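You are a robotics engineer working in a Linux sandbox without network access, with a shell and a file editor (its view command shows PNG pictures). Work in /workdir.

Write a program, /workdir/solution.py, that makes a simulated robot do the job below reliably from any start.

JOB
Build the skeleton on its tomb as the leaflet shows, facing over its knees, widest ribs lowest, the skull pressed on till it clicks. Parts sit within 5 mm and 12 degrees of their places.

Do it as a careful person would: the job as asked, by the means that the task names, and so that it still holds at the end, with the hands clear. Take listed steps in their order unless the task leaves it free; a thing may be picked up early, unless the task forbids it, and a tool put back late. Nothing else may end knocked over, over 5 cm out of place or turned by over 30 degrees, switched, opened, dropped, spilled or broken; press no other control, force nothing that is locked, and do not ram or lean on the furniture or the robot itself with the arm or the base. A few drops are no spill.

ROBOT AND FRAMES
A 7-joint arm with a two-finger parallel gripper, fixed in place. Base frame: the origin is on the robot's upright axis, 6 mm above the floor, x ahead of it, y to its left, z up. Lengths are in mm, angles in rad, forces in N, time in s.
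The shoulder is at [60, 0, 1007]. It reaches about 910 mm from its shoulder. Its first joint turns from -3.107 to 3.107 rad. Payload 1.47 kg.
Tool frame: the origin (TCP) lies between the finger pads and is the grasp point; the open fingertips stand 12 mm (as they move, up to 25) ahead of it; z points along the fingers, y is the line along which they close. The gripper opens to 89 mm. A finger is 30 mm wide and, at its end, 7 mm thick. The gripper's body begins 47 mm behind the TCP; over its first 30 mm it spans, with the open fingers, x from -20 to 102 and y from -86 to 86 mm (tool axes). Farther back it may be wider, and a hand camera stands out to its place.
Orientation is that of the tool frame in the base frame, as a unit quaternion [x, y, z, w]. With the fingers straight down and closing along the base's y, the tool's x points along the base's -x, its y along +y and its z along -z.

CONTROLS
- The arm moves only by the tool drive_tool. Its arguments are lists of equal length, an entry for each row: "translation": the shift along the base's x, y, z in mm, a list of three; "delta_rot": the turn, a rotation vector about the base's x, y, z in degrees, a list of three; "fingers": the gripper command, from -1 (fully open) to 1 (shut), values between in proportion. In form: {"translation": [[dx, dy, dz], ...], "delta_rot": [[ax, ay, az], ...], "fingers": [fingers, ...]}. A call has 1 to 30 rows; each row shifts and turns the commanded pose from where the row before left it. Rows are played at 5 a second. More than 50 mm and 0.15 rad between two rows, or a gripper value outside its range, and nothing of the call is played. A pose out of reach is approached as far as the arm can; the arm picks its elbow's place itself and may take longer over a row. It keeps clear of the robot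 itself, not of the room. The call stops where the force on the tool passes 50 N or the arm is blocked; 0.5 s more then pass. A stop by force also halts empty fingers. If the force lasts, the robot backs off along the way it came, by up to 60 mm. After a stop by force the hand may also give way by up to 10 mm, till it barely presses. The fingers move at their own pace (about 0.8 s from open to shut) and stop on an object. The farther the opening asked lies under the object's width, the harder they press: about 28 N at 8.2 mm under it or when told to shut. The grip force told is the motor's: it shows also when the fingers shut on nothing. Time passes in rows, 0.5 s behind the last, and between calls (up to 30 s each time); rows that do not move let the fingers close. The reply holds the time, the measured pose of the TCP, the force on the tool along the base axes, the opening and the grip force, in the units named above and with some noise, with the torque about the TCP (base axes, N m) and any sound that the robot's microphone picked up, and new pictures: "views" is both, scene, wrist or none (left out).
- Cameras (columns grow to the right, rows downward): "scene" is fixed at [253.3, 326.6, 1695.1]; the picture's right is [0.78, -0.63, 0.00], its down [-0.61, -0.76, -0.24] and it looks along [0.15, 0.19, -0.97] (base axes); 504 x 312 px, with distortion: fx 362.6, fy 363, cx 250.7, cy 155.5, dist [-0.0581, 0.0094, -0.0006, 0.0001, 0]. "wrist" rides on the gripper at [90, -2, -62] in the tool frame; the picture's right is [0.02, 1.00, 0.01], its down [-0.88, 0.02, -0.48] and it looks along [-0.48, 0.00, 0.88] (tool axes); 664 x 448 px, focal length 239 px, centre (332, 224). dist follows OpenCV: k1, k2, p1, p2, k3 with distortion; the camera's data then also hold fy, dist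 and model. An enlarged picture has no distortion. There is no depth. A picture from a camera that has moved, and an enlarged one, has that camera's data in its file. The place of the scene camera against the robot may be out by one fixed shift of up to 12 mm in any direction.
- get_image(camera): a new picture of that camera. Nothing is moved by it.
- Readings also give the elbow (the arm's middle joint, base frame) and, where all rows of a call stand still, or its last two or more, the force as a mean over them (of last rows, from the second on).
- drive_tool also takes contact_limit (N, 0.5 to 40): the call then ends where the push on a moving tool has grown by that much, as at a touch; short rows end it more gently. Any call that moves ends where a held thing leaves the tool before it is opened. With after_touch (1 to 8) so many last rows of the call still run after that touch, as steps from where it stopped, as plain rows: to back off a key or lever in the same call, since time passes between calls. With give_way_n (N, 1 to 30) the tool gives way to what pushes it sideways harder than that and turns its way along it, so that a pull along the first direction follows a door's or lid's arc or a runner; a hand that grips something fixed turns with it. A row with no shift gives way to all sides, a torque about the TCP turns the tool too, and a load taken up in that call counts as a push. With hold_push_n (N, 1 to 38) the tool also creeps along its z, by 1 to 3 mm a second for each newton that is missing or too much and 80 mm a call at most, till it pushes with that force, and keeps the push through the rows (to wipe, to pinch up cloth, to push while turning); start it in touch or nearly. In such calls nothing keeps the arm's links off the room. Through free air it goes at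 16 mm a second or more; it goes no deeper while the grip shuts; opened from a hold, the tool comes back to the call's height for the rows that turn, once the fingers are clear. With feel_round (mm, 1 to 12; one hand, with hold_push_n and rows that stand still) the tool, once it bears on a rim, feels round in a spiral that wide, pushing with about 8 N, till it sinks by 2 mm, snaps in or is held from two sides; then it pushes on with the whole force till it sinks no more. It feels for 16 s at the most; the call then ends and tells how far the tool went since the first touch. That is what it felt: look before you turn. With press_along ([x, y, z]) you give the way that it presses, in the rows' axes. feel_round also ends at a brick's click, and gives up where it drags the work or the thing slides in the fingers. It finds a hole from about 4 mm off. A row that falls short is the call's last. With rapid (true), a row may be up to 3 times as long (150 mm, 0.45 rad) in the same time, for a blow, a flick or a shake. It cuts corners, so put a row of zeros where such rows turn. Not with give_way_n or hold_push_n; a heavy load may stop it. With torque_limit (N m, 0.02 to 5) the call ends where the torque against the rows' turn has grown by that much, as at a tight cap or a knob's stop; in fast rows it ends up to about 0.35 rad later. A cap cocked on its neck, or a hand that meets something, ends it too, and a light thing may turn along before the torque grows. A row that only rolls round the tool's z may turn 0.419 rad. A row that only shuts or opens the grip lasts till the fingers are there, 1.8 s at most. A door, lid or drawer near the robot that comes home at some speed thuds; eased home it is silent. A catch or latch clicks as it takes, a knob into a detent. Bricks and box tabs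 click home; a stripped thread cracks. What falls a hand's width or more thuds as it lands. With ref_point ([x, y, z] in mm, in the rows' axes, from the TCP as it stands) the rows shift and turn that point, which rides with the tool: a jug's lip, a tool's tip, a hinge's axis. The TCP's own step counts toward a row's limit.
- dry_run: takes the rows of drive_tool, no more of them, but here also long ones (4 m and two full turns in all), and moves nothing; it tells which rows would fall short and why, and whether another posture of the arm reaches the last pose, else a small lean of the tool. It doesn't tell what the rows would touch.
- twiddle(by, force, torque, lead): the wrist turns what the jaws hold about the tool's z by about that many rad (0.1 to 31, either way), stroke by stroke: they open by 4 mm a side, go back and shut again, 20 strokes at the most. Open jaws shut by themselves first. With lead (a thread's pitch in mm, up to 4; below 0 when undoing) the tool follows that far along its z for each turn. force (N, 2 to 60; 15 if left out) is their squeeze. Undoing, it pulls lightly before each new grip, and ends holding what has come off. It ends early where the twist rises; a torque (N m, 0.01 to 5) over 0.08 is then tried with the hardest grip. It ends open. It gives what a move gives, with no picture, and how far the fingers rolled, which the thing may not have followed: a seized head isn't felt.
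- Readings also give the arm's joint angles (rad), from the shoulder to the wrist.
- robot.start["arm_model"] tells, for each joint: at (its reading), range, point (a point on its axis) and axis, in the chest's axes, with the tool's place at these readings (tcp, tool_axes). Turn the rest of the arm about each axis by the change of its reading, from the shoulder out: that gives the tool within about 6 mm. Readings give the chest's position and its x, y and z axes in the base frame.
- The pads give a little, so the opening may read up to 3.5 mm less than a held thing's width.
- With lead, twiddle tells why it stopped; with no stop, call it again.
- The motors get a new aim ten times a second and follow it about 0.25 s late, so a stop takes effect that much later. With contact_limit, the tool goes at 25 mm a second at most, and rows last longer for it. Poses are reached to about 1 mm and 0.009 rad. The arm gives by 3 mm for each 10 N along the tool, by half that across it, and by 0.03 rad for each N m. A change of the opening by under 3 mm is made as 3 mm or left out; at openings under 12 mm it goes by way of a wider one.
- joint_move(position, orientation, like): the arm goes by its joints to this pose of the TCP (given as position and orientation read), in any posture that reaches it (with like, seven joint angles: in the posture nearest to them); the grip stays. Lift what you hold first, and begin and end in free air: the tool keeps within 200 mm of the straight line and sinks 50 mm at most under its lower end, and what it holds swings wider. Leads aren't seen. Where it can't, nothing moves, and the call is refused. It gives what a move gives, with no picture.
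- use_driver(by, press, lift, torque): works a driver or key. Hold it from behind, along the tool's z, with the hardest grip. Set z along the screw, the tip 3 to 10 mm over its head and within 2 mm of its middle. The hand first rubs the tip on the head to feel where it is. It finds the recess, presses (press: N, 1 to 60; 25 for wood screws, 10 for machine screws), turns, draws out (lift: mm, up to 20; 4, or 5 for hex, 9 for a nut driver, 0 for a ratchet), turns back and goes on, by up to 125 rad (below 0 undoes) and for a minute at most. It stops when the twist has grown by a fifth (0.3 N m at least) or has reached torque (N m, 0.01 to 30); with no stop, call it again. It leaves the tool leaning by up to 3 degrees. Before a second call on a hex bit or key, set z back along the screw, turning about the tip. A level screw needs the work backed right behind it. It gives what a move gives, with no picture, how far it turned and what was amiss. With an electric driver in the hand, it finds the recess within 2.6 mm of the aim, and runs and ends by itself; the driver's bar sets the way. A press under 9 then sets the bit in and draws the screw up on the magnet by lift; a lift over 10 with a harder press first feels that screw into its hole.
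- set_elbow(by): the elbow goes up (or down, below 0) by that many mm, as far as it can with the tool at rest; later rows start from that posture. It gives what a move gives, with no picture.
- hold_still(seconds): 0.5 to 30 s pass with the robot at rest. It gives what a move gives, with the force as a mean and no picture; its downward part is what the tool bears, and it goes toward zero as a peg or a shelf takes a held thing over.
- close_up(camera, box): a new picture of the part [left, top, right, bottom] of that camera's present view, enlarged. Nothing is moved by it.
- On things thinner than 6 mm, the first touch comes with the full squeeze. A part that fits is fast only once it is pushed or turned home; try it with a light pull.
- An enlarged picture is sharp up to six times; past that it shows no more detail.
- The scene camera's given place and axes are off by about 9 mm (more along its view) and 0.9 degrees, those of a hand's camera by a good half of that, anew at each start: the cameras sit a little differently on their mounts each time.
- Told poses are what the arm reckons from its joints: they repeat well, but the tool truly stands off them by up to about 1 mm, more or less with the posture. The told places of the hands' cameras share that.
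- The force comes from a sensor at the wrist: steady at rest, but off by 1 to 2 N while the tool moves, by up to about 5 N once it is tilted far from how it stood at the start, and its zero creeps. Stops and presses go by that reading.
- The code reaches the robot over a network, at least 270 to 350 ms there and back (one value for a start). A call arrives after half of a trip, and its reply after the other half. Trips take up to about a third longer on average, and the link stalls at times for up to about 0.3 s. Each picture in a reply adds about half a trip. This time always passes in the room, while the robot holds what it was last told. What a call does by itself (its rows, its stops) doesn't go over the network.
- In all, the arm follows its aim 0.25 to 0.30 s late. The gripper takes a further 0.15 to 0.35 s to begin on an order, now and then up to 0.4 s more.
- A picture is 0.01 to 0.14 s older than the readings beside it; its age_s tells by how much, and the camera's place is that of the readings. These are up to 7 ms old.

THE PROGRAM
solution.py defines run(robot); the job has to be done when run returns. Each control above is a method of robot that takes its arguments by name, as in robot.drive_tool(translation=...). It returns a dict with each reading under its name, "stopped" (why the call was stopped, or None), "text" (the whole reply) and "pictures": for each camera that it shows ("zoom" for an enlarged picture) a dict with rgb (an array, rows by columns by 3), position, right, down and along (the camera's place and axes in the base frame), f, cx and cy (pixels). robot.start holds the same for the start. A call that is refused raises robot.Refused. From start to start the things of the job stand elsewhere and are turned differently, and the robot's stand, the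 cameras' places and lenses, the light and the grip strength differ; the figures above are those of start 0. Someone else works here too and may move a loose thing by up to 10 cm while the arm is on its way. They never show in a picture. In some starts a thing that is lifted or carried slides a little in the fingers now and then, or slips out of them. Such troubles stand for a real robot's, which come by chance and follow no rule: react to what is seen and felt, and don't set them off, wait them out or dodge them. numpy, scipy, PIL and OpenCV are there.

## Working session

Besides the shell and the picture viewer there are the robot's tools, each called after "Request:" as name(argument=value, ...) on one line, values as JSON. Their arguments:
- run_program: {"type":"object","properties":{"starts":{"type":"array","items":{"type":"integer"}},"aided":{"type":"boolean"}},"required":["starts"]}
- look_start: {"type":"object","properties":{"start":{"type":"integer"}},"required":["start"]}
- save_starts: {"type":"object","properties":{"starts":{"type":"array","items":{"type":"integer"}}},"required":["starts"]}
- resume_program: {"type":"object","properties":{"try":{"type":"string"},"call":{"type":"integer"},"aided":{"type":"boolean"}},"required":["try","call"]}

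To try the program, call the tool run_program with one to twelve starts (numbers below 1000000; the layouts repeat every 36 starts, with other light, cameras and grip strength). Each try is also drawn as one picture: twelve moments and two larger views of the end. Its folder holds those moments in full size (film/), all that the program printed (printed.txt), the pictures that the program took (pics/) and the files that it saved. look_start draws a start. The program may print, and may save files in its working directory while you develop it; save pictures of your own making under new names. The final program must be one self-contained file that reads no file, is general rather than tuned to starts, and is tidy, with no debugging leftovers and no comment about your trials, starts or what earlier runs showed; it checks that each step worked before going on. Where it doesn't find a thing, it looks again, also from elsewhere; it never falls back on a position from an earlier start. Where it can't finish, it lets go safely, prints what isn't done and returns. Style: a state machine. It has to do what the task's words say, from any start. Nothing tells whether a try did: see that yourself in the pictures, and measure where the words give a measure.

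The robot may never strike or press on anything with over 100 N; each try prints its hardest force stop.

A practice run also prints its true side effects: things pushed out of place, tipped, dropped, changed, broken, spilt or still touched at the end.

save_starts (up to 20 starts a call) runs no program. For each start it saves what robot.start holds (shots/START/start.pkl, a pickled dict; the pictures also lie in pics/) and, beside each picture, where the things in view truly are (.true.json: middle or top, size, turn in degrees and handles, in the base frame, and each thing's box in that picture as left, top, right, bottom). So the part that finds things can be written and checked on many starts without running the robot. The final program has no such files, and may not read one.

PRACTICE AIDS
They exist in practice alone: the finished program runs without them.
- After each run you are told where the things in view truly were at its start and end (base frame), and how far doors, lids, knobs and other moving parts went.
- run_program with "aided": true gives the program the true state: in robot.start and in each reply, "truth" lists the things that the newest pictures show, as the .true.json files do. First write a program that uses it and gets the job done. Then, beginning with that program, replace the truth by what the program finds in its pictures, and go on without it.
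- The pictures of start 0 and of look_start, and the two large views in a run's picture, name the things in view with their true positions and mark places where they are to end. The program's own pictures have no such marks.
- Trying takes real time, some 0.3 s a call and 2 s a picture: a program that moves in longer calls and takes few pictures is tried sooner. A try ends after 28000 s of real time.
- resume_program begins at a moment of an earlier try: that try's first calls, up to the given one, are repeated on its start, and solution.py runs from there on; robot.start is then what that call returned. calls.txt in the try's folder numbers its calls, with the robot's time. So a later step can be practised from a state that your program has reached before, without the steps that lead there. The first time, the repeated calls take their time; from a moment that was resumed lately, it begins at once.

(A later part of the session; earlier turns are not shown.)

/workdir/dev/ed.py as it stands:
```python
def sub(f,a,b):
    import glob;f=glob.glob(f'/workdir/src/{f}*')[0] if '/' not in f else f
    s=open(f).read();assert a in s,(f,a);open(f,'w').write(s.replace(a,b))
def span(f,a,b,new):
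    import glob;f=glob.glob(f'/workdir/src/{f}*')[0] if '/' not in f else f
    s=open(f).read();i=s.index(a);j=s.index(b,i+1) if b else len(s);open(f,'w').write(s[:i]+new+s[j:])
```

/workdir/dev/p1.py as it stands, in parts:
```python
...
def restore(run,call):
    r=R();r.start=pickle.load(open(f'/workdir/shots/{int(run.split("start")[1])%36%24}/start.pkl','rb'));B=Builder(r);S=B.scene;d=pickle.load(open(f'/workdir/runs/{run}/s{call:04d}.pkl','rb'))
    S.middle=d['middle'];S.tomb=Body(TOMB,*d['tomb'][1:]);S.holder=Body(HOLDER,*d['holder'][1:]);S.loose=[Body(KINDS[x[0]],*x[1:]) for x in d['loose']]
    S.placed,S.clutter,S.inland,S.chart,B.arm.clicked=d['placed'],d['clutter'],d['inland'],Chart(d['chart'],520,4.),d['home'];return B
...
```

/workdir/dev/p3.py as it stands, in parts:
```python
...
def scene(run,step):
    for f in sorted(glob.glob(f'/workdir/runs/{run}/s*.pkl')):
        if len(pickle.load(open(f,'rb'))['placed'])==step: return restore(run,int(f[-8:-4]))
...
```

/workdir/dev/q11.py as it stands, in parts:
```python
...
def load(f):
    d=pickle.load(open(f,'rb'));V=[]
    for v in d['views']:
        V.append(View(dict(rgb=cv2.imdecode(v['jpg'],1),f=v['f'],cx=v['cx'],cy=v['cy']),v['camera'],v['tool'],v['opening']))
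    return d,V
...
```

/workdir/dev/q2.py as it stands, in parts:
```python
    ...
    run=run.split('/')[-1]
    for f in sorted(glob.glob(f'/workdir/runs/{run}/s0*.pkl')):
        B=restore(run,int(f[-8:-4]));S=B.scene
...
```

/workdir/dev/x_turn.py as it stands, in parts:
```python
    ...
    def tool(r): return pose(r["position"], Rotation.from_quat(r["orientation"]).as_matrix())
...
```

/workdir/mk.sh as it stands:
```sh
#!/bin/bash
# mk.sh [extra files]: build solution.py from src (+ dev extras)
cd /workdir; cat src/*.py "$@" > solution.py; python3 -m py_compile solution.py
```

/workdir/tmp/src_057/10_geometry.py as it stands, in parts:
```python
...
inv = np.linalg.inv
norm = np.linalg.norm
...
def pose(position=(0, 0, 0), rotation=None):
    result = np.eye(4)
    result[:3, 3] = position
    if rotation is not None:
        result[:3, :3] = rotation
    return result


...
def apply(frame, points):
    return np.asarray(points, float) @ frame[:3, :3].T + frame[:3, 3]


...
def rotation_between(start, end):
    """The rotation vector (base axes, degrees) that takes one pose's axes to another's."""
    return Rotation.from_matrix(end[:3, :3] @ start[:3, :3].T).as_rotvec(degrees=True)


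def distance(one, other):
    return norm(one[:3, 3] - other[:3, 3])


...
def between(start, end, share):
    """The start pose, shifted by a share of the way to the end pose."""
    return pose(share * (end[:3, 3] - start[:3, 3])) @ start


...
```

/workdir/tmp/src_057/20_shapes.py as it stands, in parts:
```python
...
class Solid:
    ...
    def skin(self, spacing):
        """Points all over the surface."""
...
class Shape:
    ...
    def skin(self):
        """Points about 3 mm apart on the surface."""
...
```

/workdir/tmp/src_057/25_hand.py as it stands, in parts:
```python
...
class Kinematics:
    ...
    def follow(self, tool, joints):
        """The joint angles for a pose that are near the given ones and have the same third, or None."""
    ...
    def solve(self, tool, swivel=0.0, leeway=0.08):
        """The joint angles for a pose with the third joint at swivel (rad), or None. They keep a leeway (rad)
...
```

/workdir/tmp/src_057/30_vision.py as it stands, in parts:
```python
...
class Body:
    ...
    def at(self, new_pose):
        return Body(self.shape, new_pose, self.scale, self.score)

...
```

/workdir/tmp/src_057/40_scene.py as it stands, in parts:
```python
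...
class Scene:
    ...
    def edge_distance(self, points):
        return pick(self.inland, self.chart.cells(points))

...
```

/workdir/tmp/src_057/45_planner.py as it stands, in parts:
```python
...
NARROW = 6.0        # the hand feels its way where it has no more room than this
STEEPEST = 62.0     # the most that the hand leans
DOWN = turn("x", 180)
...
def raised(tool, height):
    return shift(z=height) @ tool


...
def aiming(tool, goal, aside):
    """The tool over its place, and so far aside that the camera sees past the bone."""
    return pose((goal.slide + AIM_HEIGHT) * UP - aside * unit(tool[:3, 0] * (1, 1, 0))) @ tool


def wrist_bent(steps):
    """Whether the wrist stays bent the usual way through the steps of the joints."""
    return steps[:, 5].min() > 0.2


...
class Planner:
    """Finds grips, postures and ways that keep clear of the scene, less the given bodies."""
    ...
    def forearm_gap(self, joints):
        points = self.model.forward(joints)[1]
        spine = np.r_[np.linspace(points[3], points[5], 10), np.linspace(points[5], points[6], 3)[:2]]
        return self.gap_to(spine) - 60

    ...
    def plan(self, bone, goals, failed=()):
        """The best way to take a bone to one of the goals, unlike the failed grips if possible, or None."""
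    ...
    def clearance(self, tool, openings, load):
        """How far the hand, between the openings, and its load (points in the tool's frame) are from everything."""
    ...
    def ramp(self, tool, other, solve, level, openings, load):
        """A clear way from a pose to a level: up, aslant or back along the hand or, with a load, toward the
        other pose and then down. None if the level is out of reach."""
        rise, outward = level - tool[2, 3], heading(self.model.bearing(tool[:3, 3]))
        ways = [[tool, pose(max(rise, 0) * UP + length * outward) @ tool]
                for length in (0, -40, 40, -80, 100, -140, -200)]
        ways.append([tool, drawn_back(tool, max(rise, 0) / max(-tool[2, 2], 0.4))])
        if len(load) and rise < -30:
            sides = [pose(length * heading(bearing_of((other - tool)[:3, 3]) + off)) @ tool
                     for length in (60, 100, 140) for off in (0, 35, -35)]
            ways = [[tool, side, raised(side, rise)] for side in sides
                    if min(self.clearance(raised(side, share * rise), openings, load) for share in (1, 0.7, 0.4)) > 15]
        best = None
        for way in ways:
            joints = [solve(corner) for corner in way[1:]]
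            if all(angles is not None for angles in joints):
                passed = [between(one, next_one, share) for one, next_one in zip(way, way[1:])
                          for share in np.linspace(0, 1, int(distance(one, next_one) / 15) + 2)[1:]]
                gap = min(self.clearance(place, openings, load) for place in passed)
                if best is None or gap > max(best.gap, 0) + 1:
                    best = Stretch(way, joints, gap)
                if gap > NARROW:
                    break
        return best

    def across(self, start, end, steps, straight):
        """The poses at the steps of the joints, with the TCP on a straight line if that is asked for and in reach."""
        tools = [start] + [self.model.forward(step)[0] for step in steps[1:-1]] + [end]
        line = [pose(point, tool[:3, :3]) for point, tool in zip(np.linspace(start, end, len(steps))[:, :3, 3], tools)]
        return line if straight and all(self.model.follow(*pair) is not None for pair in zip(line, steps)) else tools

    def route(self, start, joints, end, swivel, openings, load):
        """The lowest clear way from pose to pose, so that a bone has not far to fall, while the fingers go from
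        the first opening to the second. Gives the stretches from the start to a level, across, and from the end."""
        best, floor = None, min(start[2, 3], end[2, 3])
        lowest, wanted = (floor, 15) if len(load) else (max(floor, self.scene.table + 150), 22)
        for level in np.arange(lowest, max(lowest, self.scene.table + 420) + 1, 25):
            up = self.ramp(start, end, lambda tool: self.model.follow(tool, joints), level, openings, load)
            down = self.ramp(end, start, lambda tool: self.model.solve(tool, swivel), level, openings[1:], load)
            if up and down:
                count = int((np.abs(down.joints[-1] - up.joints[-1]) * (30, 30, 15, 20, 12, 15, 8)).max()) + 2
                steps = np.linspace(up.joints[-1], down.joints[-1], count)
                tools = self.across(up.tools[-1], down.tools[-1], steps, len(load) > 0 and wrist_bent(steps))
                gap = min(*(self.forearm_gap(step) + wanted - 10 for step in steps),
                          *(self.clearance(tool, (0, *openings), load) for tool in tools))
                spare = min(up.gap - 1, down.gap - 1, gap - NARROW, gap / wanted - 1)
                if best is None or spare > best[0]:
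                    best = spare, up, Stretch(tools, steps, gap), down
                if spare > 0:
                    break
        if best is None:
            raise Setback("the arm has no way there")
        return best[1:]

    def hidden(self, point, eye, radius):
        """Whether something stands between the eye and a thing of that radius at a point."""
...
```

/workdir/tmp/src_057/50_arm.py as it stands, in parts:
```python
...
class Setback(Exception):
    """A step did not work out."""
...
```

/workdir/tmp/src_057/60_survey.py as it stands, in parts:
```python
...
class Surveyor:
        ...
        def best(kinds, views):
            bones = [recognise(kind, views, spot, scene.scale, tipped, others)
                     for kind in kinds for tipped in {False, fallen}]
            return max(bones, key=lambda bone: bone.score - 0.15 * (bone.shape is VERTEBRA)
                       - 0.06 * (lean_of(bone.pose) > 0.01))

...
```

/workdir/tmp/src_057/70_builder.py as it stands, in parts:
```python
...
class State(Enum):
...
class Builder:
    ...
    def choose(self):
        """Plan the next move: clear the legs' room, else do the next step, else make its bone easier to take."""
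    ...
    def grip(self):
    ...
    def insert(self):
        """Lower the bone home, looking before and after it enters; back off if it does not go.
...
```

Request:
run_program(starts=[192,193,194,195,196,197,198,199,200,201,202,203])

```text
start 192: the program ran to its end; ended at 820 s after 414 calls; force stops 0; side effects: none; picture: runs/058_start192/film.png
truly, at the start (base frame, mm): stone tomb middle [413.0, 423.0, 833.0], turned 12.0 degrees; pelvis middle [137.0, 451.0, 759.0], turned 28.0 degrees; vertebra middle [379.0, 231.0, 755.0], turned -14.0 degrees; vertebra middle [358.0, 307.0, 755.0], turned -29.0 degrees; wide rib ring middle [533.0, 338.0, 756.0], turned 34.0 degrees; middle rib ring middle [571.0, 440.0, 756.0], turned -40.0 degrees; narrow rib ring middle [477.0, 245.0, 756.0], turned 77.0 degrees; shoulder bone middle [420.0, 142.0, 756.0], turned -122.0 degrees; skeleton leg middle [269.0, 576.0, 792.0], turned -51.0 degrees; skeleton arm middle [336.0, 606.0, 839.0], turned -51.0 degrees; skeleton leg middle [297.0, 541.0, 792.0], turned -51.0 degrees; skeleton arm middle [369.0, 632.0, 839.0], turned -51.0 degrees; skull middle [264.0, 447.0, 771.0], turned -5.0 degrees; limb holder middle [338.0, 603.0, 783.0], turned -51.0 degrees
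truly, at the end (base frame, mm): stone tomb middle [413.0, 423.0, 833.0], turned 12.0 degrees; pelvis middle [410.0, 436.0, 825.0], turned -168.0 degrees; vertebra middle [410.0, 436.0, 839.0], turned -169.0 degrees; vertebra middle [410.0, 436.0, 849.0], turned 12.0 degrees; wide rib ring middle [413.0, 423.0, 861.0], turned 12.0 degrees; middle rib ring middle [413.0, 424.0, 874.0], turned 12.0 degrees; narrow rib ring middle [413.0, 425.0, 887.0], turned 12.0 degrees; shoulder bone middle [410.0, 436.0, 900.0], turned -168.0 degrees; skeleton leg middle [403.0, 376.0, 792.0], turned 12.0 degrees; skeleton arm middle [359.0, 424.0, 930.0], turned -168.0 degrees; skeleton leg middle [442.0, 384.0, 792.0], turned 12.0 degrees; skeleton arm middle [461.0, 447.0, 930.0], turned 12.0 degrees; skull middle [411.0, 433.0, 929.0], turned 12.0 degrees; limb holder middle [339.0, 604.0, 783.0], turned -51.0 degrees; battery candle middle [189.0, 693.0, 784.0], turned 113.0 degrees; pumpkin knob middle [253.0, 681.0, 764.0], turned 164.0 degrees
All bones are on the tomb and the skull has clicked.

start 193: the program ran to its end; ended at 902 s after 430 calls; force stops 0; side effects: none; picture: runs/058_start193/film.png
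truly, at the start (base frame, mm): stone tomb middle [318.0, 471.0, 828.0], turned 51.0 degrees; pelvis middle [431.0, 344.0, 754.0], turned -17.0 degrees; vertebra middle [443.0, 493.0, 749.0], turned 36.0 degrees; vertebra middle [123.0, 427.0, 749.0], turned -158.0 degrees; wide rib ring middle [251.0, 336.0, 751.0], turned 119.0 degrees; middle rib ring middle [484.0, 265.0, 751.0], turned 147.0 degrees; narrow rib ring middle [406.0, 256.0, 751.0], turned 141.0 degrees; shoulder bone middle [358.0, 380.0, 750.0], turned -87.0 degrees; skeleton leg middle [196.0, 559.0, 786.0], turned -30.0 degrees; skeleton arm middle [249.0, 612.0, 834.0], turned -30.0 degrees; skeleton leg middle [235.0, 536.0, 786.0], turned -30.0 degrees; skeleton arm middle [270.0, 648.0, 834.0], turned -30.0 degrees; skull middle [134.0, 670.0, 766.0], turned 100.0 degrees; limb holder middle [252.0, 610.0, 777.0], turned -30.0 degrees; skeleton leaflet middle [546.0, 657.0, 886.0], turned -52.0 degrees
truly, at the end (base frame, mm): stone tomb middle [318.0, 471.0, 828.0], turned 51.0 degrees; pelvis middle [308.0, 479.0, 820.0], turned -129.0 degrees; vertebra middle [307.0, 479.0, 834.0], turned 51.0 degrees; vertebra middle [307.0, 479.0, 844.0], turned -41.0 degrees; wide rib ring middle [318.0, 471.0, 856.0], turned 51.0 degrees; middle rib ring middle [317.0, 471.0, 869.0], turned 51.0 degrees; narrow rib ring middle [316.0, 472.0, 882.0], turned 51.0 degrees; shoulder bone middle [307.0, 479.0, 895.0], turned -130.0 degrees; skeleton leg middle [340.0, 428.0, 786.0], turned 51.0 degrees; skeleton arm middle [274.0, 438.0, 925.0], turned -130.0 degrees; skeleton leg middle [365.0, 458.0, 786.0], turned 51.0 degrees; skeleton arm middle [341.0, 520.0, 925.0], turned 50.0 degrees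; skull middle [310.0, 477.0, 924.0], turned 52.0 degrees; limb holder middle [252.0, 609.0, 777.0], turned -30.0 degrees; pumpkin knob middle [227.0, 717.0, 758.0], turned 150.0 degrees; battery candle middle [136.0, 741.0, 777.0], turned 143.0 degrees
All bones are on the tomb and the skull has clicked.

start 194: the program ran to its end; ended at 853 s after 420 calls; force stops 0; side effects: none; picture: runs/058_start194/film.png
truly, at the start (base frame, mm): stone tomb middle [359.0, 424.0, 833.0], turned -114.0 degrees; pelvis middle [437.0, 400.0, 749.0], turned -144.0 degrees; vertebra middle [531.0, 396.0, 744.0], turned -107.0 degrees; vertebra middle [381.0, 167.0, 744.0], turned 177.0 degrees; wide rib ring middle [212.0, 312.0, 745.0], turned -32.0 degrees; middle rib ring middle [557.0, 348.0, 745.0], turned -100.0 degrees; narrow rib ring middle [446.0, 244.0, 745.0], turned -102.0 degrees; shoulder bone middle [312.0, 220.0, 745.0], turned -68.0 degrees; skeleton leg middle [197.0, 603.0, 786.0], turned -48.0 degrees; skeleton arm middle [273.0, 641.0, 840.0], turned -48.0 degrees; skeleton leg middle [231.0, 564.0, 786.0], turned -48.0 degrees; skeleton arm middle [308.0, 672.0, 840.0], turned -48.0 degrees; skull middle [178.0, 419.0, 763.0], turned -179.0 degrees
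truly, at the end (base frame, mm): stone tomb middle [359.0, 424.0, 833.0], turned -114.0 degrees; pelvis middle [372.0, 418.0, 823.0], turned 66.0 degrees; vertebra middle [372.0, 418.0, 840.0], turned -24.0 degrees; wide rib ring middle [358.0, 423.0, 865.0], turned -114.0 degrees; middle rib ring middle [359.0, 423.0, 880.0], turned -114.0 degrees; narrow rib ring middle [361.0, 423.0, 895.0], turned -114.0 degrees; shoulder bone middle [372.0, 418.0, 909.0], turned 67.0 degrees; skeleton leg middle [303.0, 423.0, 786.0], turned -114.0 degrees; skeleton arm middle [348.0, 363.0, 944.0], turned -113.0 degrees; skeleton leg middle [322.0, 465.0, 786.0], turned -114.0 degrees; skeleton arm middle [395.0, 473.0, 944.0], turned 66.0 degrees; skull middle [369.0, 419.0, 942.0], turned -114.0 degrees; limb holder middle [275.0, 638.0, 775.0], turned -49.0 degrees
All bones are on the tomb and the skull has clicked.

start 195: the program ran to its end; ended at 1087 s after 546 calls; force stops 0; side effects: none; picture: runs/058_start195/film.png
truly, at the start (base frame, mm): stone tomb middle [137.0, 566.0, 820.0], turned -133.0 degrees; pelvis middle [360.0, 273.0, 744.0], turned 37.0 degrees; vertebra middle [141.0, 339.0, 739.0], turned -131.0 degrees; vertebra middle [272.0, 269.0, 739.0], turned 124.0 degrees; wide rib ring middle [514.0, 228.0, 741.0], turned -54.0 degrees; middle rib ring middle [436.0, 153.0, 741.0], turned 167.0 degrees; narrow rib ring middle [320.0, 360.0, 741.0], turned 142.0 degrees; shoulder bone middle [432.0, 236.0, 740.0], turned 162.0 degrees; skeleton leg middle [211.0, 475.0, 777.0], turned -42.0 degrees; skeleton arm middle [275.0, 516.0, 826.0], turned -42.0 degrees; skeleton leg middle [245.0, 444.0, 777.0], turned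 -42.0 degrees; skeleton arm middle [303.0, 547.0, 826.0], turned -42.0 degrees; skull middle [229.0, 346.0, 756.0], turned 112.0 degrees; skeleton leaflet middle [505.0, 576.0, 863.0], turned -37.0 degrees; limb holder middle [277.0, 513.0, 768.0], turned -42.0 degrees
truly, at the end (base frame, mm): stone tomb middle [137.0, 566.0, 820.0], turned -133.0 degrees; pelvis middle [146.0, 557.0, 811.0], turned 48.0 degrees; vertebra middle [147.0, 556.0, 836.0], turned -133.0 degrees; vertebra middle [146.0, 557.0, 826.0], turned 137.0 degrees; wide rib ring middle [136.0, 566.0, 848.0], turned -133.0 degrees; middle rib ring middle [137.0, 565.0, 861.0], turned -133.0 degrees; narrow rib ring middle [139.0, 564.0, 875.0], turned -135.0 degrees; shoulder bone middle [147.0, 556.0, 888.0], turned 47.0 degrees; skeleton leg middle [117.0, 611.0, 777.0], turned -133.0 degrees; skeleton arm middle [183.0, 596.0, 919.0], turned 47.0 degrees; skeleton leg middle [90.0, 582.0, 777.0], turned -133.0 degrees; skeleton arm middle [110.0, 517.0, 919.0], turned -133.0 degrees; skull middle [145.0, 559.0, 918.0], turned -134.0 degrees; limb holder middle [277.0, 514.0, 768.0], turned -42.0 degrees; skeleton leaflet middle [505.0, 576.0, 863.0], turned -37.0 degrees; pumpkin knob middle [220.0, 626.0, 748.0], turned 121.0 degrees
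CARRY: the bone has slipped out
All bones are on the tomb and the skull has clicked.

start 196: the program ran to its end; ended at 1004 s after 499 calls; force stops 0; side effects: none; picture: runs/058_start196/film.png
truly, at the start (base frame, mm): stone tomb middle [518.0, 412.0, 833.0], turned -5.0 degrees; pelvis middle [604.0, 319.0, 751.0], turned 93.0 degrees; vertebra middle [400.0, 245.0, 746.0], turned 3.0 degrees; vertebra middle [530.0, 293.0, 746.0], turned 71.0 degrees; wide rib ring middle [376.0, 658.0, 748.0], turned 2.0 degrees; middle rib ring middle [218.0, 511.0, 748.0], turned -160.0 degrees; narrow rib ring middle [456.0, 321.0, 748.0], turned -59.0 degrees; shoulder bone middle [477.0, 253.0, 748.0], turned 80.0 degrees; skeleton leg middle [296.0, 486.0, 787.0], turned -46.0 degrees; skeleton arm middle [368.0, 527.0, 840.0], turned -46.0 degrees; skeleton leg middle [330.0, 450.0, 787.0], turned -46.0 degrees; skeleton arm middle [401.0, 558.0, 840.0], turned -46.0 degrees; skull middle [194.0, 622.0, 765.0], turned -110.0 degrees; limb holder middle [370.0, 523.0, 777.0], turned -46.0 degrees; skeleton leaflet middle [628.0, 662.0, 883.0], turned -44.0 degrees
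truly, at the end (base frame, mm): stone tomb middle [518.0, 412.0, 833.0], turned -5.0 degrees; pelvis middle [520.0, 426.0, 824.0], turned -5.0 degrees; vertebra middle [520.0, 427.0, 840.0], turned -5.0 degrees; wide rib ring middle [518.0, 412.0, 864.0], turned -5.0 degrees; middle rib ring middle [518.0, 413.0, 878.0], turned -5.0 degrees; narrow rib ring middle [519.0, 415.0, 893.0], turned -5.0 degrees; shoulder bone middle [519.0, 427.0, 907.0], turned -5.0 degrees; skeleton leg middle [492.0, 365.0, 787.0], turned -5.0 degrees; skeleton arm middle [461.0, 431.0, 940.0], turned 175.0 degrees; skeleton leg middle [536.0, 361.0, 787.0], turned -5.0 degrees; skeleton arm middle [577.0, 421.0, 940.0], turned -5.0 degrees; skull middle [519.0, 423.0, 939.0], turned -4.0 degrees
GRIP: the fingers did not close on the middle rib ring
All bones are on the tomb and the skull has clicked.

start 197: the program ran to its end; ended at 976 s after 450 calls; force stops 0; side effects: none; picture: runs/058_start197/film.png
truly, at the start (base frame, mm): stone tomb middle [388.0, 398.0, 844.0], turned 126.0 degrees; pelvis middle [302.0, 278.0, 760.0], turned -3.0 degrees; vertebra middle [491.0, 301.0, 755.0], turned -143.0 degrees; vertebra middle [381.0, 177.0, 755.0], turned 79.0 degrees; wide rib ring middle [661.0, 334.0, 757.0], turned 152.0 degrees; middle rib ring middle [433.0, 504.0, 757.0], turned 67.0 degrees; narrow rib ring middle [462.0, 437.0, 757.0], turned 65.0 degrees; shoulder bone middle [553.0, 341.0, 756.0], turned -53.0 degrees; skeleton leg middle [221.0, 520.0, 796.0], turned -51.0 degrees; skeleton arm middle [298.0, 554.0, 850.0], turned -51.0 degrees; skeleton leg middle [253.0, 480.0, 796.0], turned -51.0 degrees; skeleton arm middle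 [334.0, 584.0, 850.0], turned -51.0 degrees; skull middle [203.0, 360.0, 773.0], turned -121.0 degrees; limb holder middle [300.0, 551.0, 786.0], turned -51.0 degrees; pumpkin knob middle [241.0, 626.0, 764.0], turned 113.0 degrees; battery candle middle [182.0, 665.0, 787.0], turned 118.0 degrees
truly, at the end (base frame, mm): stone tomb middle [388.0, 398.0, 844.0], turned 126.0 degrees; pelvis middle [376.0, 389.0, 834.0], turned 125.0 degrees; vertebra middle [376.0, 389.0, 850.0], turned 36.0 degrees; vertebra middle [376.0, 389.0, 862.0], turned 36.0 degrees; wide rib ring middle [388.0, 398.0, 875.0], turned 126.0 degrees; middle rib ring middle [387.0, 396.0, 890.0], turned 126.0 degrees; narrow rib ring middle [386.0, 396.0, 905.0], turned 126.0 degrees; shoulder bone middle [376.0, 389.0, 919.0], turned -54.0 degrees; skeleton leg middle [442.0, 409.0, 797.0], turned 126.0 degrees; skeleton arm middle [411.0, 341.0, 953.0], turned -54.0 degrees; skeleton leg middle [416.0, 445.0, 797.0], turned 126.0 degrees; skeleton arm middle [341.0, 437.0, 953.0], turned 126.0 degrees; skull middle [379.0, 391.0, 952.0], turned 126.0 degrees; limb holder middle [300.0, 550.0, 786.0], turned -51.0 degrees; pumpkin knob middle [241.0, 626.0, 764.0], turned 113.0 degrees; battery candle middle [182.0, 665.0, 787.0], turned 118.0 degrees
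All bones are on the tomb and the skull has clicked.

start 198: the program ran to its end; ended at 895 s after 472 calls; force stops 0; side effects: none; picture: runs/058_start198/film.png
truly, at the start (base frame, mm): stone tomb middle [381.0, 376.0, 836.0], turned -72.0 degrees; pelvis middle [402.0, 515.0, 752.0], turned 67.0 degrees; vertebra middle [462.0, 305.0, 747.0], turned -50.0 degrees; vertebra middle [160.0, 445.0, 747.0], turned -139.0 degrees; wide rib ring middle [266.0, 349.0, 749.0], turned -124.0 degrees; middle rib ring middle [600.0, 333.0, 749.0], turned -164.0 degrees; narrow rib ring middle [213.0, 442.0, 749.0], turned -118.0 degrees; shoulder bone middle [397.0, 195.0, 748.0], turned 45.0 degrees; skeleton leg middle [231.0, 536.0, 789.0], turned -36.0 degrees; skeleton arm middle [295.0, 589.0, 843.0], turned -36.0 degrees; skeleton leg middle [272.0, 506.0, 789.0], turned -36.0 degrees; skeleton arm middle [322.0, 627.0, 843.0], turned -36.0 degrees; skull middle [315.0, 284.0, 766.0], turned 49.0 degrees; limb holder middle [298.0, 586.0, 778.0], turned -36.0 degrees; pumpkin knob middle [188.0, 662.0, 756.0], turned 96.0 degrees
truly, at the end (base frame, mm): stone tomb middle [381.0, 376.0, 836.0], turned -72.0 degrees; pelvis middle [395.0, 381.0, 826.0], turned -74.0 degrees; vertebra middle [395.0, 380.0, 854.0], turned -160.0 degrees; vertebra middle [395.0, 380.0, 842.0], turned 110.0 degrees; wide rib ring middle [380.0, 376.0, 867.0], turned -72.0 degrees; middle rib ring middle [382.0, 377.0, 882.0], turned -72.0 degrees; narrow rib ring middle [383.0, 377.0, 896.0], turned -72.0 degrees; shoulder bone middle [395.0, 381.0, 911.0], turned -72.0 degrees; skeleton leg middle [340.0, 340.0, 789.0], turned -72.0 degrees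; skeleton arm middle [377.0, 437.0, 945.0], turned 108.0 degrees; skeleton leg middle [326.0, 382.0, 789.0], turned -72.0 degrees; skeleton arm middle [412.0, 324.0, 945.0], turned -72.0 degrees; skull middle [392.0, 380.0, 943.0], turned -73.0 degrees; skeleton leaflet middle [566.0, 613.0, 870.0], turned -47.0 degrees; limb holder middle [299.0, 587.0, 778.0], turned -36.0 degrees
All bones are on the tomb and the skull has clicked.

start 199: the program ran to its end; ended at 875 s after 437 calls; force stops 0; side effects: none; picture: runs/058_start199/film.png
truly, at the start (base frame, mm): stone tomb middle [327.0, 386.0, 827.0], turned -136.0 degrees; pelvis middle [485.0, 449.0, 746.0], turned -30.0 degrees; vertebra middle [506.0, 254.0, 742.0], turned -93.0 degrees; vertebra middle [488.0, 360.0, 742.0], turned -23.0 degrees; wide rib ring middle [142.0, 475.0, 743.0], turned -117.0 degrees; middle rib ring middle [543.0, 560.0, 743.0], turned 71.0 degrees; narrow rib ring middle [549.0, 418.0, 743.0], turned 2.0 degrees; shoulder bone middle [402.0, 323.0, 743.0], turned -98.0 degrees; skeleton leg middle [205.0, 593.0, 781.0], turned -50.0 degrees; skeleton arm middle [278.0, 627.0, 833.0], turned -50.0 degrees; skeleton leg middle [236.0, 556.0, 781.0], turned -50.0 degrees; skeleton arm middle [313.0, 656.0, 833.0], turned -50.0 degrees; skull middle [427.0, 569.0, 759.0], turned 106.0 degrees; limb holder middle [281.0, 624.0, 772.0], turned -50.0 degrees
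truly, at the end (base frame, mm): stone tomb middle [327.0, 386.0, 827.0], turned -136.0 degrees; pelvis middle [337.0, 376.0, 817.0], turned -136.0 degrees; vertebra middle [337.0, 376.0, 833.0], turned 44.0 degrees; vertebra middle [337.0, 376.0, 844.0], turned 137.0 degrees; wide rib ring middle [327.0, 386.0, 856.0], turned -135.0 degrees; middle rib ring middle [327.0, 385.0, 871.0], turned -135.0 degrees; narrow rib ring middle [329.0, 384.0, 885.0], turned -135.0 degrees; shoulder bone middle [337.0, 376.0, 898.0], turned -136.0 degrees; skeleton leg middle [309.0, 435.0, 781.0], turned -136.0 degrees; skeleton arm middle [378.0, 416.0, 931.0], turned 44.0 degrees; skeleton leg middle [278.0, 405.0, 781.0], turned -136.0 degrees; skeleton arm middle [297.0, 336.0, 931.0], turned -136.0 degrees; skull middle [335.0, 378.0, 930.0], turned -136.0 degrees; limb holder middle [280.0, 624.0, 772.0], turned -51.0 degrees; pumpkin knob middle [252.0, 726.0, 751.0], turned 120.0 degrees; battery candle middle [162.0, 713.0, 773.0], turned -169.0 degrees
All bones are on the tomb and the skull has clicked.

start 200: the program ran to its end; ended at 1638 s after 905 calls; force stops 0; side effects: bones pelvis on the floor; picture: runs/058_start200/film.png
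truly, at the start (base frame, mm): stone tomb middle [455.0, 433.0, 828.0], turned -107.0 degrees; pelvis middle [481.0, 146.0, 755.0], turned -111.0 degrees; vertebra middle [331.0, 374.0, 751.0], turned -76.0 degrees; vertebra middle [561.0, 302.0, 751.0], turned 81.0 degrees; wide rib ring middle [680.0, 360.0, 752.0], turned 79.0 degrees; middle rib ring middle [527.0, 507.0, 752.0], turned 106.0 degrees; narrow rib ring middle [288.0, 456.0, 752.0], turned -144.0 degrees; shoulder bone middle [506.0, 245.0, 752.0], turned -179.0 degrees; skeleton leg middle [380.0, 553.0, 787.0], turned -43.0 degrees; skeleton arm middle [442.0, 593.0, 834.0], turned -43.0 degrees; skeleton leg middle [413.0, 523.0, 787.0], turned -43.0 degrees; skeleton arm middle [470.0, 623.0, 834.0], turned -43.0 degrees; skull middle [264.0, 551.0, 767.0], turned -147.0 degrees; limb holder middle [445.0, 590.0, 778.0], turned -43.0 degrees; skeleton leaflet middle [712.0, 606.0, 888.0], turned -56.0 degrees
truly, at the end (base frame, mm): stone tomb middle [455.0, 433.0, 828.0], turned -107.0 degrees; vertebra middle [331.0, 374.0, 751.0], turned -76.0 degrees; vertebra middle [561.0, 302.0, 751.0], turned 81.0 degrees; wide rib ring middle [680.0, 360.0, 752.0], turned 79.0 degrees; middle rib ring middle [527.0, 507.0, 752.0], turned 106.0 degrees; narrow rib ring middle [288.0, 456.0, 752.0], turned -144.0 degrees; shoulder bone middle [506.0, 245.0, 752.0], turned -179.0 degrees; skeleton leg middle [419.0, 465.0, 787.0], turned -107.0 degrees; skeleton arm middle [443.0, 593.0, 834.0], turned -43.0 degrees; skeleton leg middle [408.0, 428.0, 787.0], turned -107.0 degrees; skeleton arm middle [470.0, 623.0, 834.0], turned -43.0 degrees; skull middle [264.0, 551.0, 767.0], turned -147.0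 degrees; limb holder middle [445.0, 590.0, 778.0], turned -43.0 degrees
CARRY: the bone has slipped out
CHOOSE: no pelvis is found
CHOOSE: no pelvis is found
CHOOSE: no pelvis is found
CHOOSE: no pelvis is found
Not done: pelvis, vertebra, vertebra, wide rib ring, middle rib ring, narrow rib ring, shoulder bone, skull, arm, arm, the skull's click

start 201: the program ran to its end; ended at 981 s after 498 calls; force stops 0; side effects: none; picture: runs/058_start201/film.png
truly, at the start (base frame, mm): stone tomb middle [373.0, 427.0, 830.0], turned -142.0 degrees; pelvis middle [530.0, 317.0, 749.0], turned 57.0 degrees; vertebra middle [327.0, 335.0, 744.0], turned -34.0 degrees; vertebra middle [278.0, 301.0, 744.0], turned 28.0 degrees; wide rib ring middle [420.0, 285.0, 746.0], turned 36.0 degrees; middle rib ring middle [510.0, 205.0, 746.0], turned -14.0 degrees; narrow rib ring middle [589.0, 283.0, 746.0], turned -26.0 degrees; shoulder bone middle [537.0, 373.0, 745.0], turned 33.0 degrees; skeleton leg middle [249.0, 513.0, 784.0], turned -57.0 degrees; skeleton arm middle [327.0, 539.0, 837.0], turned -57.0 degrees; skeleton leg middle [276.0, 472.0, 784.0], turned -57.0 degrees; skeleton arm middle [365.0, 564.0, 837.0], turned -57.0 degrees; skull middle [176.0, 416.0, 762.0], turned -29.0 degrees; battery candle middle [142.0, 694.0, 776.0], turned 106.0 degrees; limb holder middle [329.0, 535.0, 775.0], turned -57.0 degrees
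truly, at the end (base frame, mm): stone tomb middle [395.0, 394.0, 830.0], turned -142.0 degrees; pelvis middle [404.0, 384.0, 821.0], turned -142.0 degrees; vertebra middle [404.0, 383.0, 836.0], turned -51.0 degrees; wide rib ring middle [395.0, 395.0, 860.0], turned -142.0 degrees; middle rib ring middle [396.0, 393.0, 875.0], turned -142.0 degrees; narrow rib ring middle [397.0, 393.0, 889.0], turned -142.0 degrees; shoulder bone middle [405.0, 383.0, 903.0], turned 38.0 degrees; skeleton leg middle [382.0, 446.0, 785.0], turned -142.0 degrees; skeleton arm middle [449.0, 419.0, 936.0], turned 38.0 degrees; skeleton leg middle [348.0, 419.0, 785.0], turned -142.0 degrees; skeleton arm middle [360.0, 348.0, 936.0], turned -142.0 degrees; skull middle [402.0, 386.0, 934.0], turned -142.0 degrees; limb holder middle [329.0, 536.0, 775.0], turned -57.0 degrees; battery candle middle [142.0, 694.0, 776.0], turned 106.0 degrees; pumpkin knob middle [251.0, 710.0, 754.0], turned 135.0 degrees
All bones are on the tomb and the skull has clicked.

start 202: the program ran to its end; ended at 843 s after 433 calls; force stops 0; side effects: none; picture: runs/058_start202/film.png
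truly, at the start (base frame, mm): stone tomb middle [512.0, 320.0, 829.0], turned -45.0 degrees; pelvis middle [615.0, 223.0, 748.0], turned 145.0 degrees; vertebra middle [322.0, 316.0, 743.0], turned 45.0 degrees; vertebra middle [698.0, 253.0, 743.0], turned -73.0 degrees; wide rib ring middle [493.0, 113.0, 744.0], turned 40.0 degrees; middle rib ring middle [308.0, 501.0, 744.0], turned 127.0 degrees; narrow rib ring middle [431.0, 154.0, 744.0], turned -162.0 degrees; shoulder bone middle [529.0, 164.0, 744.0], turned 9.0 degrees; skeleton leg middle [374.0, 464.0, 783.0], turned -60.0 degrees; skeleton arm middle [453.0, 486.0, 835.0], turned -60.0 degrees; skeleton leg middle [399.0, 422.0, 783.0], turned -60.0 degrees; skeleton arm middle [492.0, 509.0, 835.0], turned -60.0 degrees; skull middle [609.0, 362.0, 761.0], turned 11.0 degrees; limb holder middle [454.0, 483.0, 773.0], turned -60.0 degrees
truly, at the end (base frame, mm): stone tomb middle [512.0, 320.0, 829.0], turned -45.0 degrees; pelvis middle [522.0, 330.0, 819.0], turned -45.0 degrees; vertebra middle [522.0, 330.0, 846.0], turned 44.0 degrees; vertebra middle [522.0, 330.0, 835.0], turned -136.0 degrees; wide rib ring middle [512.0, 320.0, 859.0], turned -45.0 degrees; middle rib ring middle [513.0, 320.0, 873.0], turned -45.0 degrees; narrow rib ring middle [513.0, 322.0, 888.0], turned -45.0 degrees; shoulder bone middle [522.0, 330.0, 902.0], turned -44.0 degrees; skeleton leg middle [462.0, 301.0, 783.0], turned -45.0 degrees; skeleton arm middle [481.0, 370.0, 934.0], turned 136.0 degrees; skeleton leg middle [492.0, 271.0, 783.0], turned -45.0 degrees; skeleton arm middle [563.0, 290.0, 934.0], turned -44.0 degrees; skull middle [520.0, 328.0, 933.0], turned -45.0 degrees; limb holder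 middle [454.0, 482.0, 773.0], turned -59.0 degrees; pumpkin knob middle [337.0, 584.0, 751.0], turned 168.0 degrees; skeleton leaflet middle [734.0, 511.0, 878.0], turned -53.0 degrees
All bones are on the tomb and the skull has clicked.

start 203: the program ran to its end; ended at 955 s after 496 calls; force stops 0; side effects: none; picture: runs/058_start203/film.png
truly, at the start (base frame, mm): stone tomb middle [210.0, 434.0, 831.0], turned -37.0 degrees; pelvis middle [253.0, 536.0, 756.0], turned -40.0 degrees; vertebra middle [409.0, 228.0, 751.0], turned -139.0 degrees; vertebra middle [162.0, 534.0, 751.0], turned -151.0 degrees; wide rib ring middle [383.0, 388.0, 753.0], turned 86.0 degrees; middle rib ring middle [251.0, 309.0, 753.0], turned 145.0 degrees; narrow rib ring middle [460.0, 448.0, 753.0], turned 129.0 degrees; shoulder bone middle [323.0, 285.0, 752.0], turned 108.0 degrees; skeleton leg middle [240.0, 655.0, 789.0], turned -70.0 degrees; skeleton arm middle [316.0, 661.0, 837.0], turned -70.0 degrees; skeleton leg middle [255.0, 612.0, 789.0], turned -70.0 degrees; skeleton arm middle [355.0, 675.0, 837.0], turned -70.0 degrees; skull middle [438.0, 362.0, 768.0], turned -28.0 degrees; limb holder middle [316.0, 658.0, 779.0], turned -70.0 degrees
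truly, at the end (base frame, mm): stone tomb middle [210.0, 434.0, 831.0], turned -37.0 degrees; pelvis middle [217.0, 445.0, 822.0], turned 143.0 degrees; vertebra middle [217.0, 445.0, 837.0], turned 143.0 degrees; wide rib ring middle [210.0, 434.0, 859.0], turned -37.0 degrees; middle rib ring middle [210.0, 435.0, 872.0], turned -37.0 degrees; narrow rib ring middle [211.0, 436.0, 886.0], turned -37.0 degrees; shoulder bone middle [217.0, 445.0, 899.0], turned -37.0 degrees; skeleton leg middle [166.0, 411.0, 789.0], turned -37.0 degrees; skeleton arm middle [175.0, 477.0, 930.0], turned 143.0 degrees; skeleton leg middle [198.0, 386.0, 789.0], turned -37.0 degrees; skeleton arm middle [260.0, 412.0, 929.0], turned -37.0 degrees; skull middle [216.0, 443.0, 928.0], turned -37.0 degrees
APPROACH: the pelvis is no longer as it was
All bones are on the tomb and the skull has clicked.
```

```bash
cd /workdir && cp solution.py tmp/solution_058.py && sed -n 135,175p runs/058_start200/calls.txt | tr '\n' ';'; ls runs/058_start200/pics | sed -n 50,110p | grep png | tr '\n' ' '
```

```text
135 240.7 s joint_move;136 242.7 s drive_tool;137 243.0 s close_up;138 243.6 s close_up;139 245.1 s drive_tool;140 246.5 s drive_tool;141 248.0 s drive_tool;142 248.5 s close_up;143 251.8 s drive_tool;144 252.1 s close_up;145 254.1 s drive_tool;146 256.4 s drive_tool;147 259.1 s drive_tool;148 259.6 s close_up;149 264.7 s drive_tool;150 267.2 s joint_move;151 269.7 s drive_tool;152 270.1 s close_up;153 273.9 s drive_tool;154 276.6 s drive_tool;155 278.3 s drive_tool;156 279.8 s drive_tool;157 282.2 s drive_tool;158 283.6 s joint_move;159 284.8 s joint_move;160 287.1 s drive_tool;161 288.8 s drive_tool;162 291.5 s drive_tool;163 293.8 s drive_tool;164 295.6 s drive_tool;165 297.4 s joint_move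;166 299.1 s drive_tool;167 299.4 s get_image;168 300.7 s drive_tool;169 303.2 s joint_move;170 305.7 s drive_tool;171 306.0 s get_image;172 307.4 s drive_tool;173 310.2 s joint_move;174 311.9 s drive_tool;175 312.3 s get_image;113_zoom.png 118_zoom.png 123_zoom.png 137_zoom.png 138_zoom.png 143_zoom.png 145_zoom.png 150_zoom.png 154_zoom.png 168_zoom.png 169_zoom.png 173_zoom.png 175_zoom.png 180_zoom.png 185_zoom.png 202_wrist.png 206_wrist.png 210_wrist.png 215_wrist.png 219_wrist.png 223_wrist.png 228_wrist.png 232_wrist.png 237_zoom.png 238_zoom.png 242_zoom.png 246_zoom.png 251_zoom.png 255_zoom.png 259_zoom.png 264_zoom.png 
```

View /workdir/runs/058_start200/film.png

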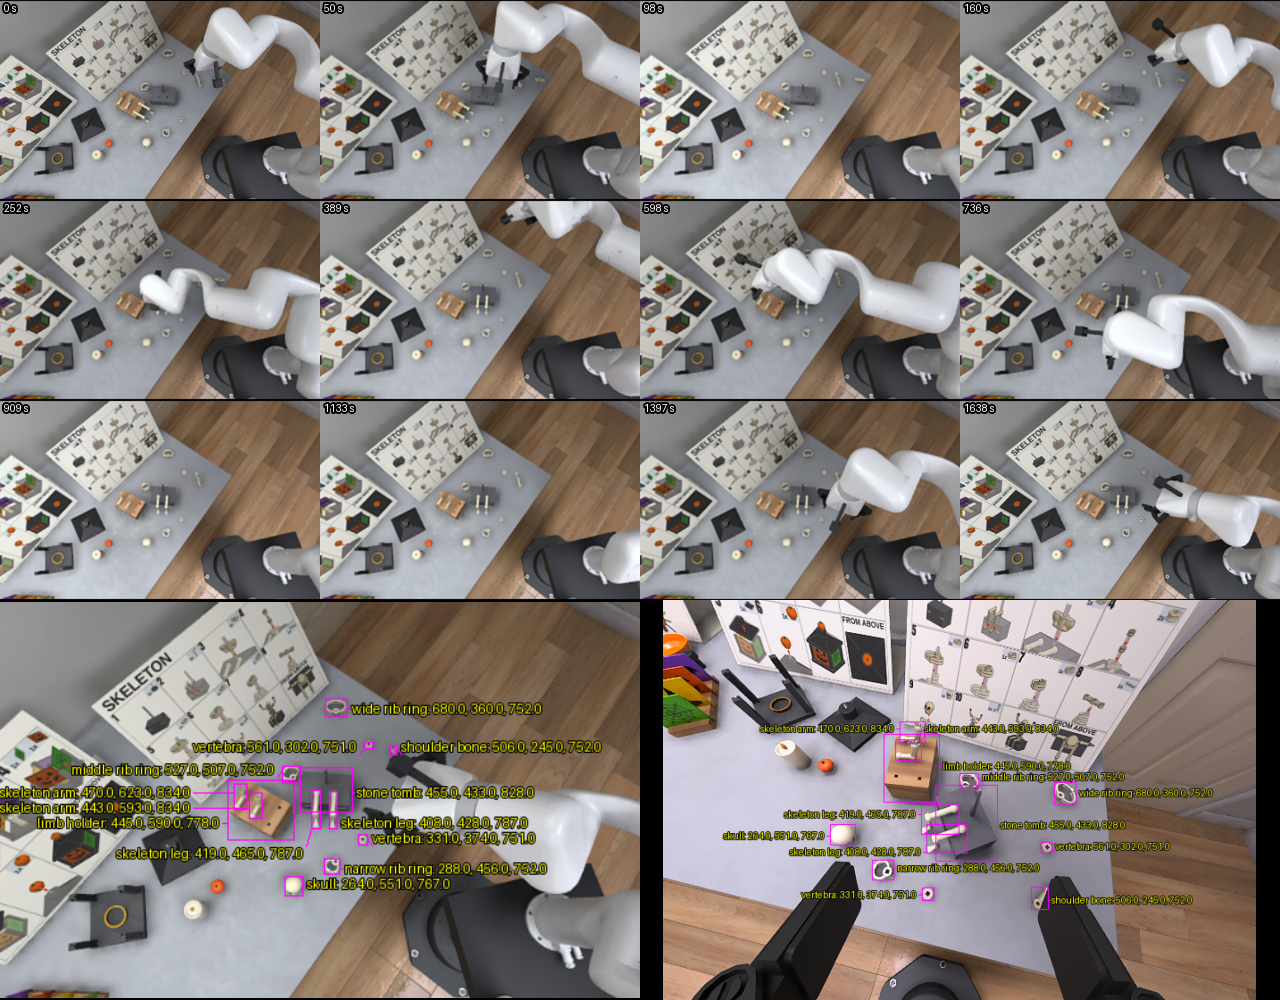

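```bash
cd /workdir && cat > dev/r1.py <<'E'
# collect carries (plans) from scene dumps
from p1 import *
import os
out=[]
for run in sys.argv[2:]:
    seen=set()
    for f in sorted(glob.glob(f'/workdir/runs/{run}/s0*.pkl')):
        c=int(f[-8:-4]);B=restore(run,c)
        if B.step in seen or B.step>11: continue
        try: r=B.choose()
        except Setback: continue
        if r is not State.APPROACH or B.plan.goal.step is None: continue
        seen.add(B.step);p=B.plan
        out.append(dict(run=run,call=c,step=B.step,i=B.scene.loose.index(p.bone),tool=p.grip.tool,w=p.grip.width,end=aiming(p.goal.pose@p.grip.tool,p.goal,p.aside),sw=(p.pick_swivel,p.place_swivel)))
pickle.dump(out,open(f'/workdir/tmp/carry{sys.argv[1]}.pkl','wb'))
E
cat > dev/r2.py <<'E'
from p1 import *
C=sum((pickle.load(open(f,'rb')) for f in sorted(glob.glob('/workdir/tmp/carry?.pkl'))),[]);rows=[]
for c in C:
    B=restore(c['run'],c['call']);S=B.scene;bone=S.loose.pop(c['i']);start=raised(bone.pose@c['tool'],20)
    held=bone.at(inv(c['tool']));j=B.arm.model.solve(start,c['sw'][0]);t=time.time()
    if j is None: continue
    up,ac,down=Planner(B.arm,S).route(start,j,c['end'],c['sw'][1],(c['w'],)*2,held.skin()[::3]);t=time.time()-t
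    T=up.tools+list(ac.tools[1:])+down.tools[-2::-1];risk=tt=0
    for a,b in zip(T,T[1:]):
        n=int(np.ceil(max(distance(a,b)/20,norm(rotation_between(a,b))/8,1e-3)))
        for s in np.arange(1,n+1)/n:
            P=apply(between(a,b,s),held.skin());h=P[:,2].min()-S.table;d=float(S.edge_distance(P.mean(0)[None])[0])
            risk+=.2*np.exp(-d/(.5*h+5));tt+=.2
    rows.append((c['step'],ac.tools[len(ac.tools)//4][2,3]-S.table,tt,risk,t,min(up.gap,down.gap),ac.gap))
    if len(sys.argv)>1 and (risk>2 or ac.gap<12): print(c['run'],np.array(rows[-1]).round(1))
R=np.array(rows)
for s in range(12):
    r=R[R[:,0]==s];print(s,'level',np.sort(r[:,1]).astype(int),'time %.1f risk %.2f cpu %.1f'%tuple(r[:,2:5].mean(0)))
print('total risk',R[:,3].sum()/len({c['run'] for c in C}))
E
cd dev; export OMP_NUM_THREADS=1; (python3 r1.py 0 057_start177 057_start183 057_start184 057_start185 & python3 r1.py 1 057_start186 057_start188 057_start189 057_start191; wait); python3 r2.py v
```

```text
057_start177 [  2.  175.7  10.2   3.8   0.6  22.5  19.1]
057_start183 [ 7.  71.9  9.   2.3  0.2 22.1 22.5]
057_start188 [ 2.  98.3 12.8  2.1  0.3 15.6 21.5]
0 level [134 137 140 144 144 146 189 290] time 4.5 risk 0.15 cpu 0.2
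1 level [139 144 146 184 187 190 290] time 4.9 risk 0.27 cpu 0.2
2 level [ 53  71  98 100 122 125 148 175] time 9.2 risk 1.29 cpu 0.3
3 level [46 46 47 47 71 71 71 72] time 6.3 risk 0.81 cpu 0.1
4 level [ 46  46  47  71  72 123 147 172] time 6.9 risk 0.74 cpu 0.2
5 level [ 44  44  45  63  70  73 146 223] time 6.8 risk 0.56 cpu 0.2
6 level [ 69  70  70  71  95 119 144 145] time 7.0 risk 0.68 cpu 0.3
7 level [45 46 46 46 46 71 71 71] time 6.7 risk 0.84 cpu 0.1
8 level [ 46  46  47  47  47  49  72 123] time 6.3 risk 0.38 cpu 0.2
9 level [ 80  90 105 107 131 132 135 179] time 7.8 risk 0.61 cpu 0.4
10 level [150 166 225 255 259 265 266 286] time 7.0 risk 0.70 cpu 0.4
11 level [163 173] time 6.3 risk 0.30 cpu 0.2
total risk 7.0583842954976905
```

```bash
cd /workdir && python3 - <<'E'
import sys;sys.path.insert(0,'dev')
from ed import *
sub('45','''    def route(self, start, joints, end, swivel, openings, load):
        """The lowest clear way from pose to pose, so that a bone has not far to fall, while the fingers go from
        the first opening to the second. Gives the stretches from the start to a level, across, and from the end."""
''','''    def room_below(self, tool, joints, floor, openings, load):
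        """How far a loaded hand can sink from a pose toward a floor and keep well clear of everything."""
        depths = np.linspace(0, tool[2, 3] - floor, int(abs(tool[2, 3] - floor) / 13) + 2).clip(0)
        for depth, deeper in zip(depths, depths[1:]):
            joints = self.model.follow(raised(tool, -deeper), joints)
            if (joints is None or joints[5] < 0.3 or self.forearm_gap(joints) < 10
                    or self.clearance(raised(tool, -deeper), (0, *openings), load) < WELL_CLEAR):
                return depth
        return depths[-1]

    def keep_low(self, up, across, down, openings, load):
        """Lower a way where there is room, so that a bone has not far to fall. Slanting ramps stay as they are."""
        floor = min(up.tools[0][2, 3], down.tools[0][2, 3])
        depths = [self.room_below(*step, floor, openings, load) for step in zip(across.tools, across.joints)]
        depths = ndimage.minimum_filter(ndimage.grey_opening(depths, 3), 3)
        for end, ramp in ((0, up), (-1, down)):
            x, y, rise = (ramp.tools[-1] - ramp.tools[-2])[:3, 3]
            depths[end] = 0 if np.hypot(x, y) > 1 else depths[end] if rise < 0 else min(depths[end], rise)
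            ramp.tools[-1] = raised(ramp.tools[-1], -depths[end])
        across.tools = [raised(tool, -depth) for tool, depth in zip(across.tools, depths)]

    def route(self, start, joints, end, swivel, openings, load):
        """The lowest clear way from pose to pose, while the fingers go from the first opening to the second.
        Gives the stretches from the start to a level, across, and from the end."""
''')
sub('45','''            raise Setback("the arm has no way there")
''','''            raise Setback("the arm has no way there")
        if len(load) and wrist_bent(best[2].joints):
            self.keep_low(*best[1:], openings, load)
''')
sub('45','(floor, 15) if len(load)','(floor, WELL_CLEAR) if len(load)')
sub('45','''            ways = [[tool, side, raised(side, rise)] for side in sides
                    if min(self.clearance(raised(side, share * rise), openings, load) for share in (1, 0.7, 0.4)) > 15]
''','''            ways = [[tool, side, raised(side, rise)] for side in sides if all(
                self.clearance(raised(side, share * rise), openings, load) > WELL_CLEAR for share in (1, 0.7, 0.4))]
''')
sub('45','''STEEPEST = 62.0 ''','''WELL_CLEAR = 15.0   # a loaded hand keeps this far from things where it can
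STEEPEST = 62.0 ''')
sub('/workdir/dev/r2.py',"risk=tt=0","risk=tt=hh=0")
sub('/workdir/dev/r2.py',"tt+=.2","tt+=.2;hh+=.2*(h>40)")
sub('/workdir/dev/r2.py',"ac.gap))\n","ac.gap,hh))\n")
sub('/workdir/dev/r2.py',"R[:,3].sum()/len","R[:,[3,2,7]].sum(0)/len")
E
awk 'length>120' src/*.py; cd dev; export OMP_NUM_THREADS=1; (SRC=/workdir/tmp/src_057 python3 r2.py | tail -1) & python3 r2.py v; wait
```

```text
total risk [ 7.06 74.28 62.9 ]
057_start177 [  2.  175.7   9.8   2.9   0.7  22.5  19.1   9.6]
0 level [115 115 122 125 131 131 133 176] time 4.4 risk 0.07 cpu 0.3
1 level [124 126 128 131 133 159 165] time 4.5 risk 0.09 cpu 0.3
2 level [ 53  60  60  62  71  72  87 175] time 9.1 risk 0.89 cpu 0.5
3 level [46 46 46 47 47 58 58 60] time 6.3 risk 0.76 cpu 0.1
4 level [ 46  46  46  47  47  47  98 122] time 6.9 risk 0.57 cpu 0.3
5 level [ 44  44  45  45  61  63 121 173] time 6.9 risk 0.52 cpu 0.3
6 level [ 45  46  57  57  58  69 107 133] time 7.2 risk 0.51 cpu 0.4
7 level [45 46 46 46 46 46 46 59] time 6.7 risk 0.73 cpu 0.1
8 level [46 46 47 47 47 49 60 73] time 6.4 risk 0.37 cpu 0.2
9 level [ 55  55  57  57  65  69 117 122] time 7.8 risk 0.42 cpu 0.4
10 level [148 150 153 184 200 205 215 216] time 7.2 risk 0.37 cpu 0.7
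11 level [136 150] time 6.1 risk 0.27 cpu 0.2
total risk [ 5.37 74.28 46.18]
```

```bash
cd /workdir && python3 - <<'E'
import sys;sys.path.insert(0,'dev')
from ed import *
sub('45','''            depths[end] = 0 if np.hypot(x, y) > 1 else depths[end] if rise < 0 else min(depths[end], rise)
''','''            if rise > -1:
                depths[end] = min(depths[end], rise) if np.hypot(x, y) < 1 else 0
''')
sub('45','''zip(across.tools, depths)]
''','''zip(across.tools, depths)]
        for tool, joints in zip(across.tools, across.joints):
            if (lowered := self.model.follow(tool, joints)) is not None:
                joints[:] = lowered
''')
E
awk 'length>120' src/*.py; cd dev; export OMP_NUM_THREADS=1; python3 r2.py | tail -1; cd ..; ./mk.sh dev/dbg.py
```

```text
total risk [ 5.37 74.28 46.18]
```

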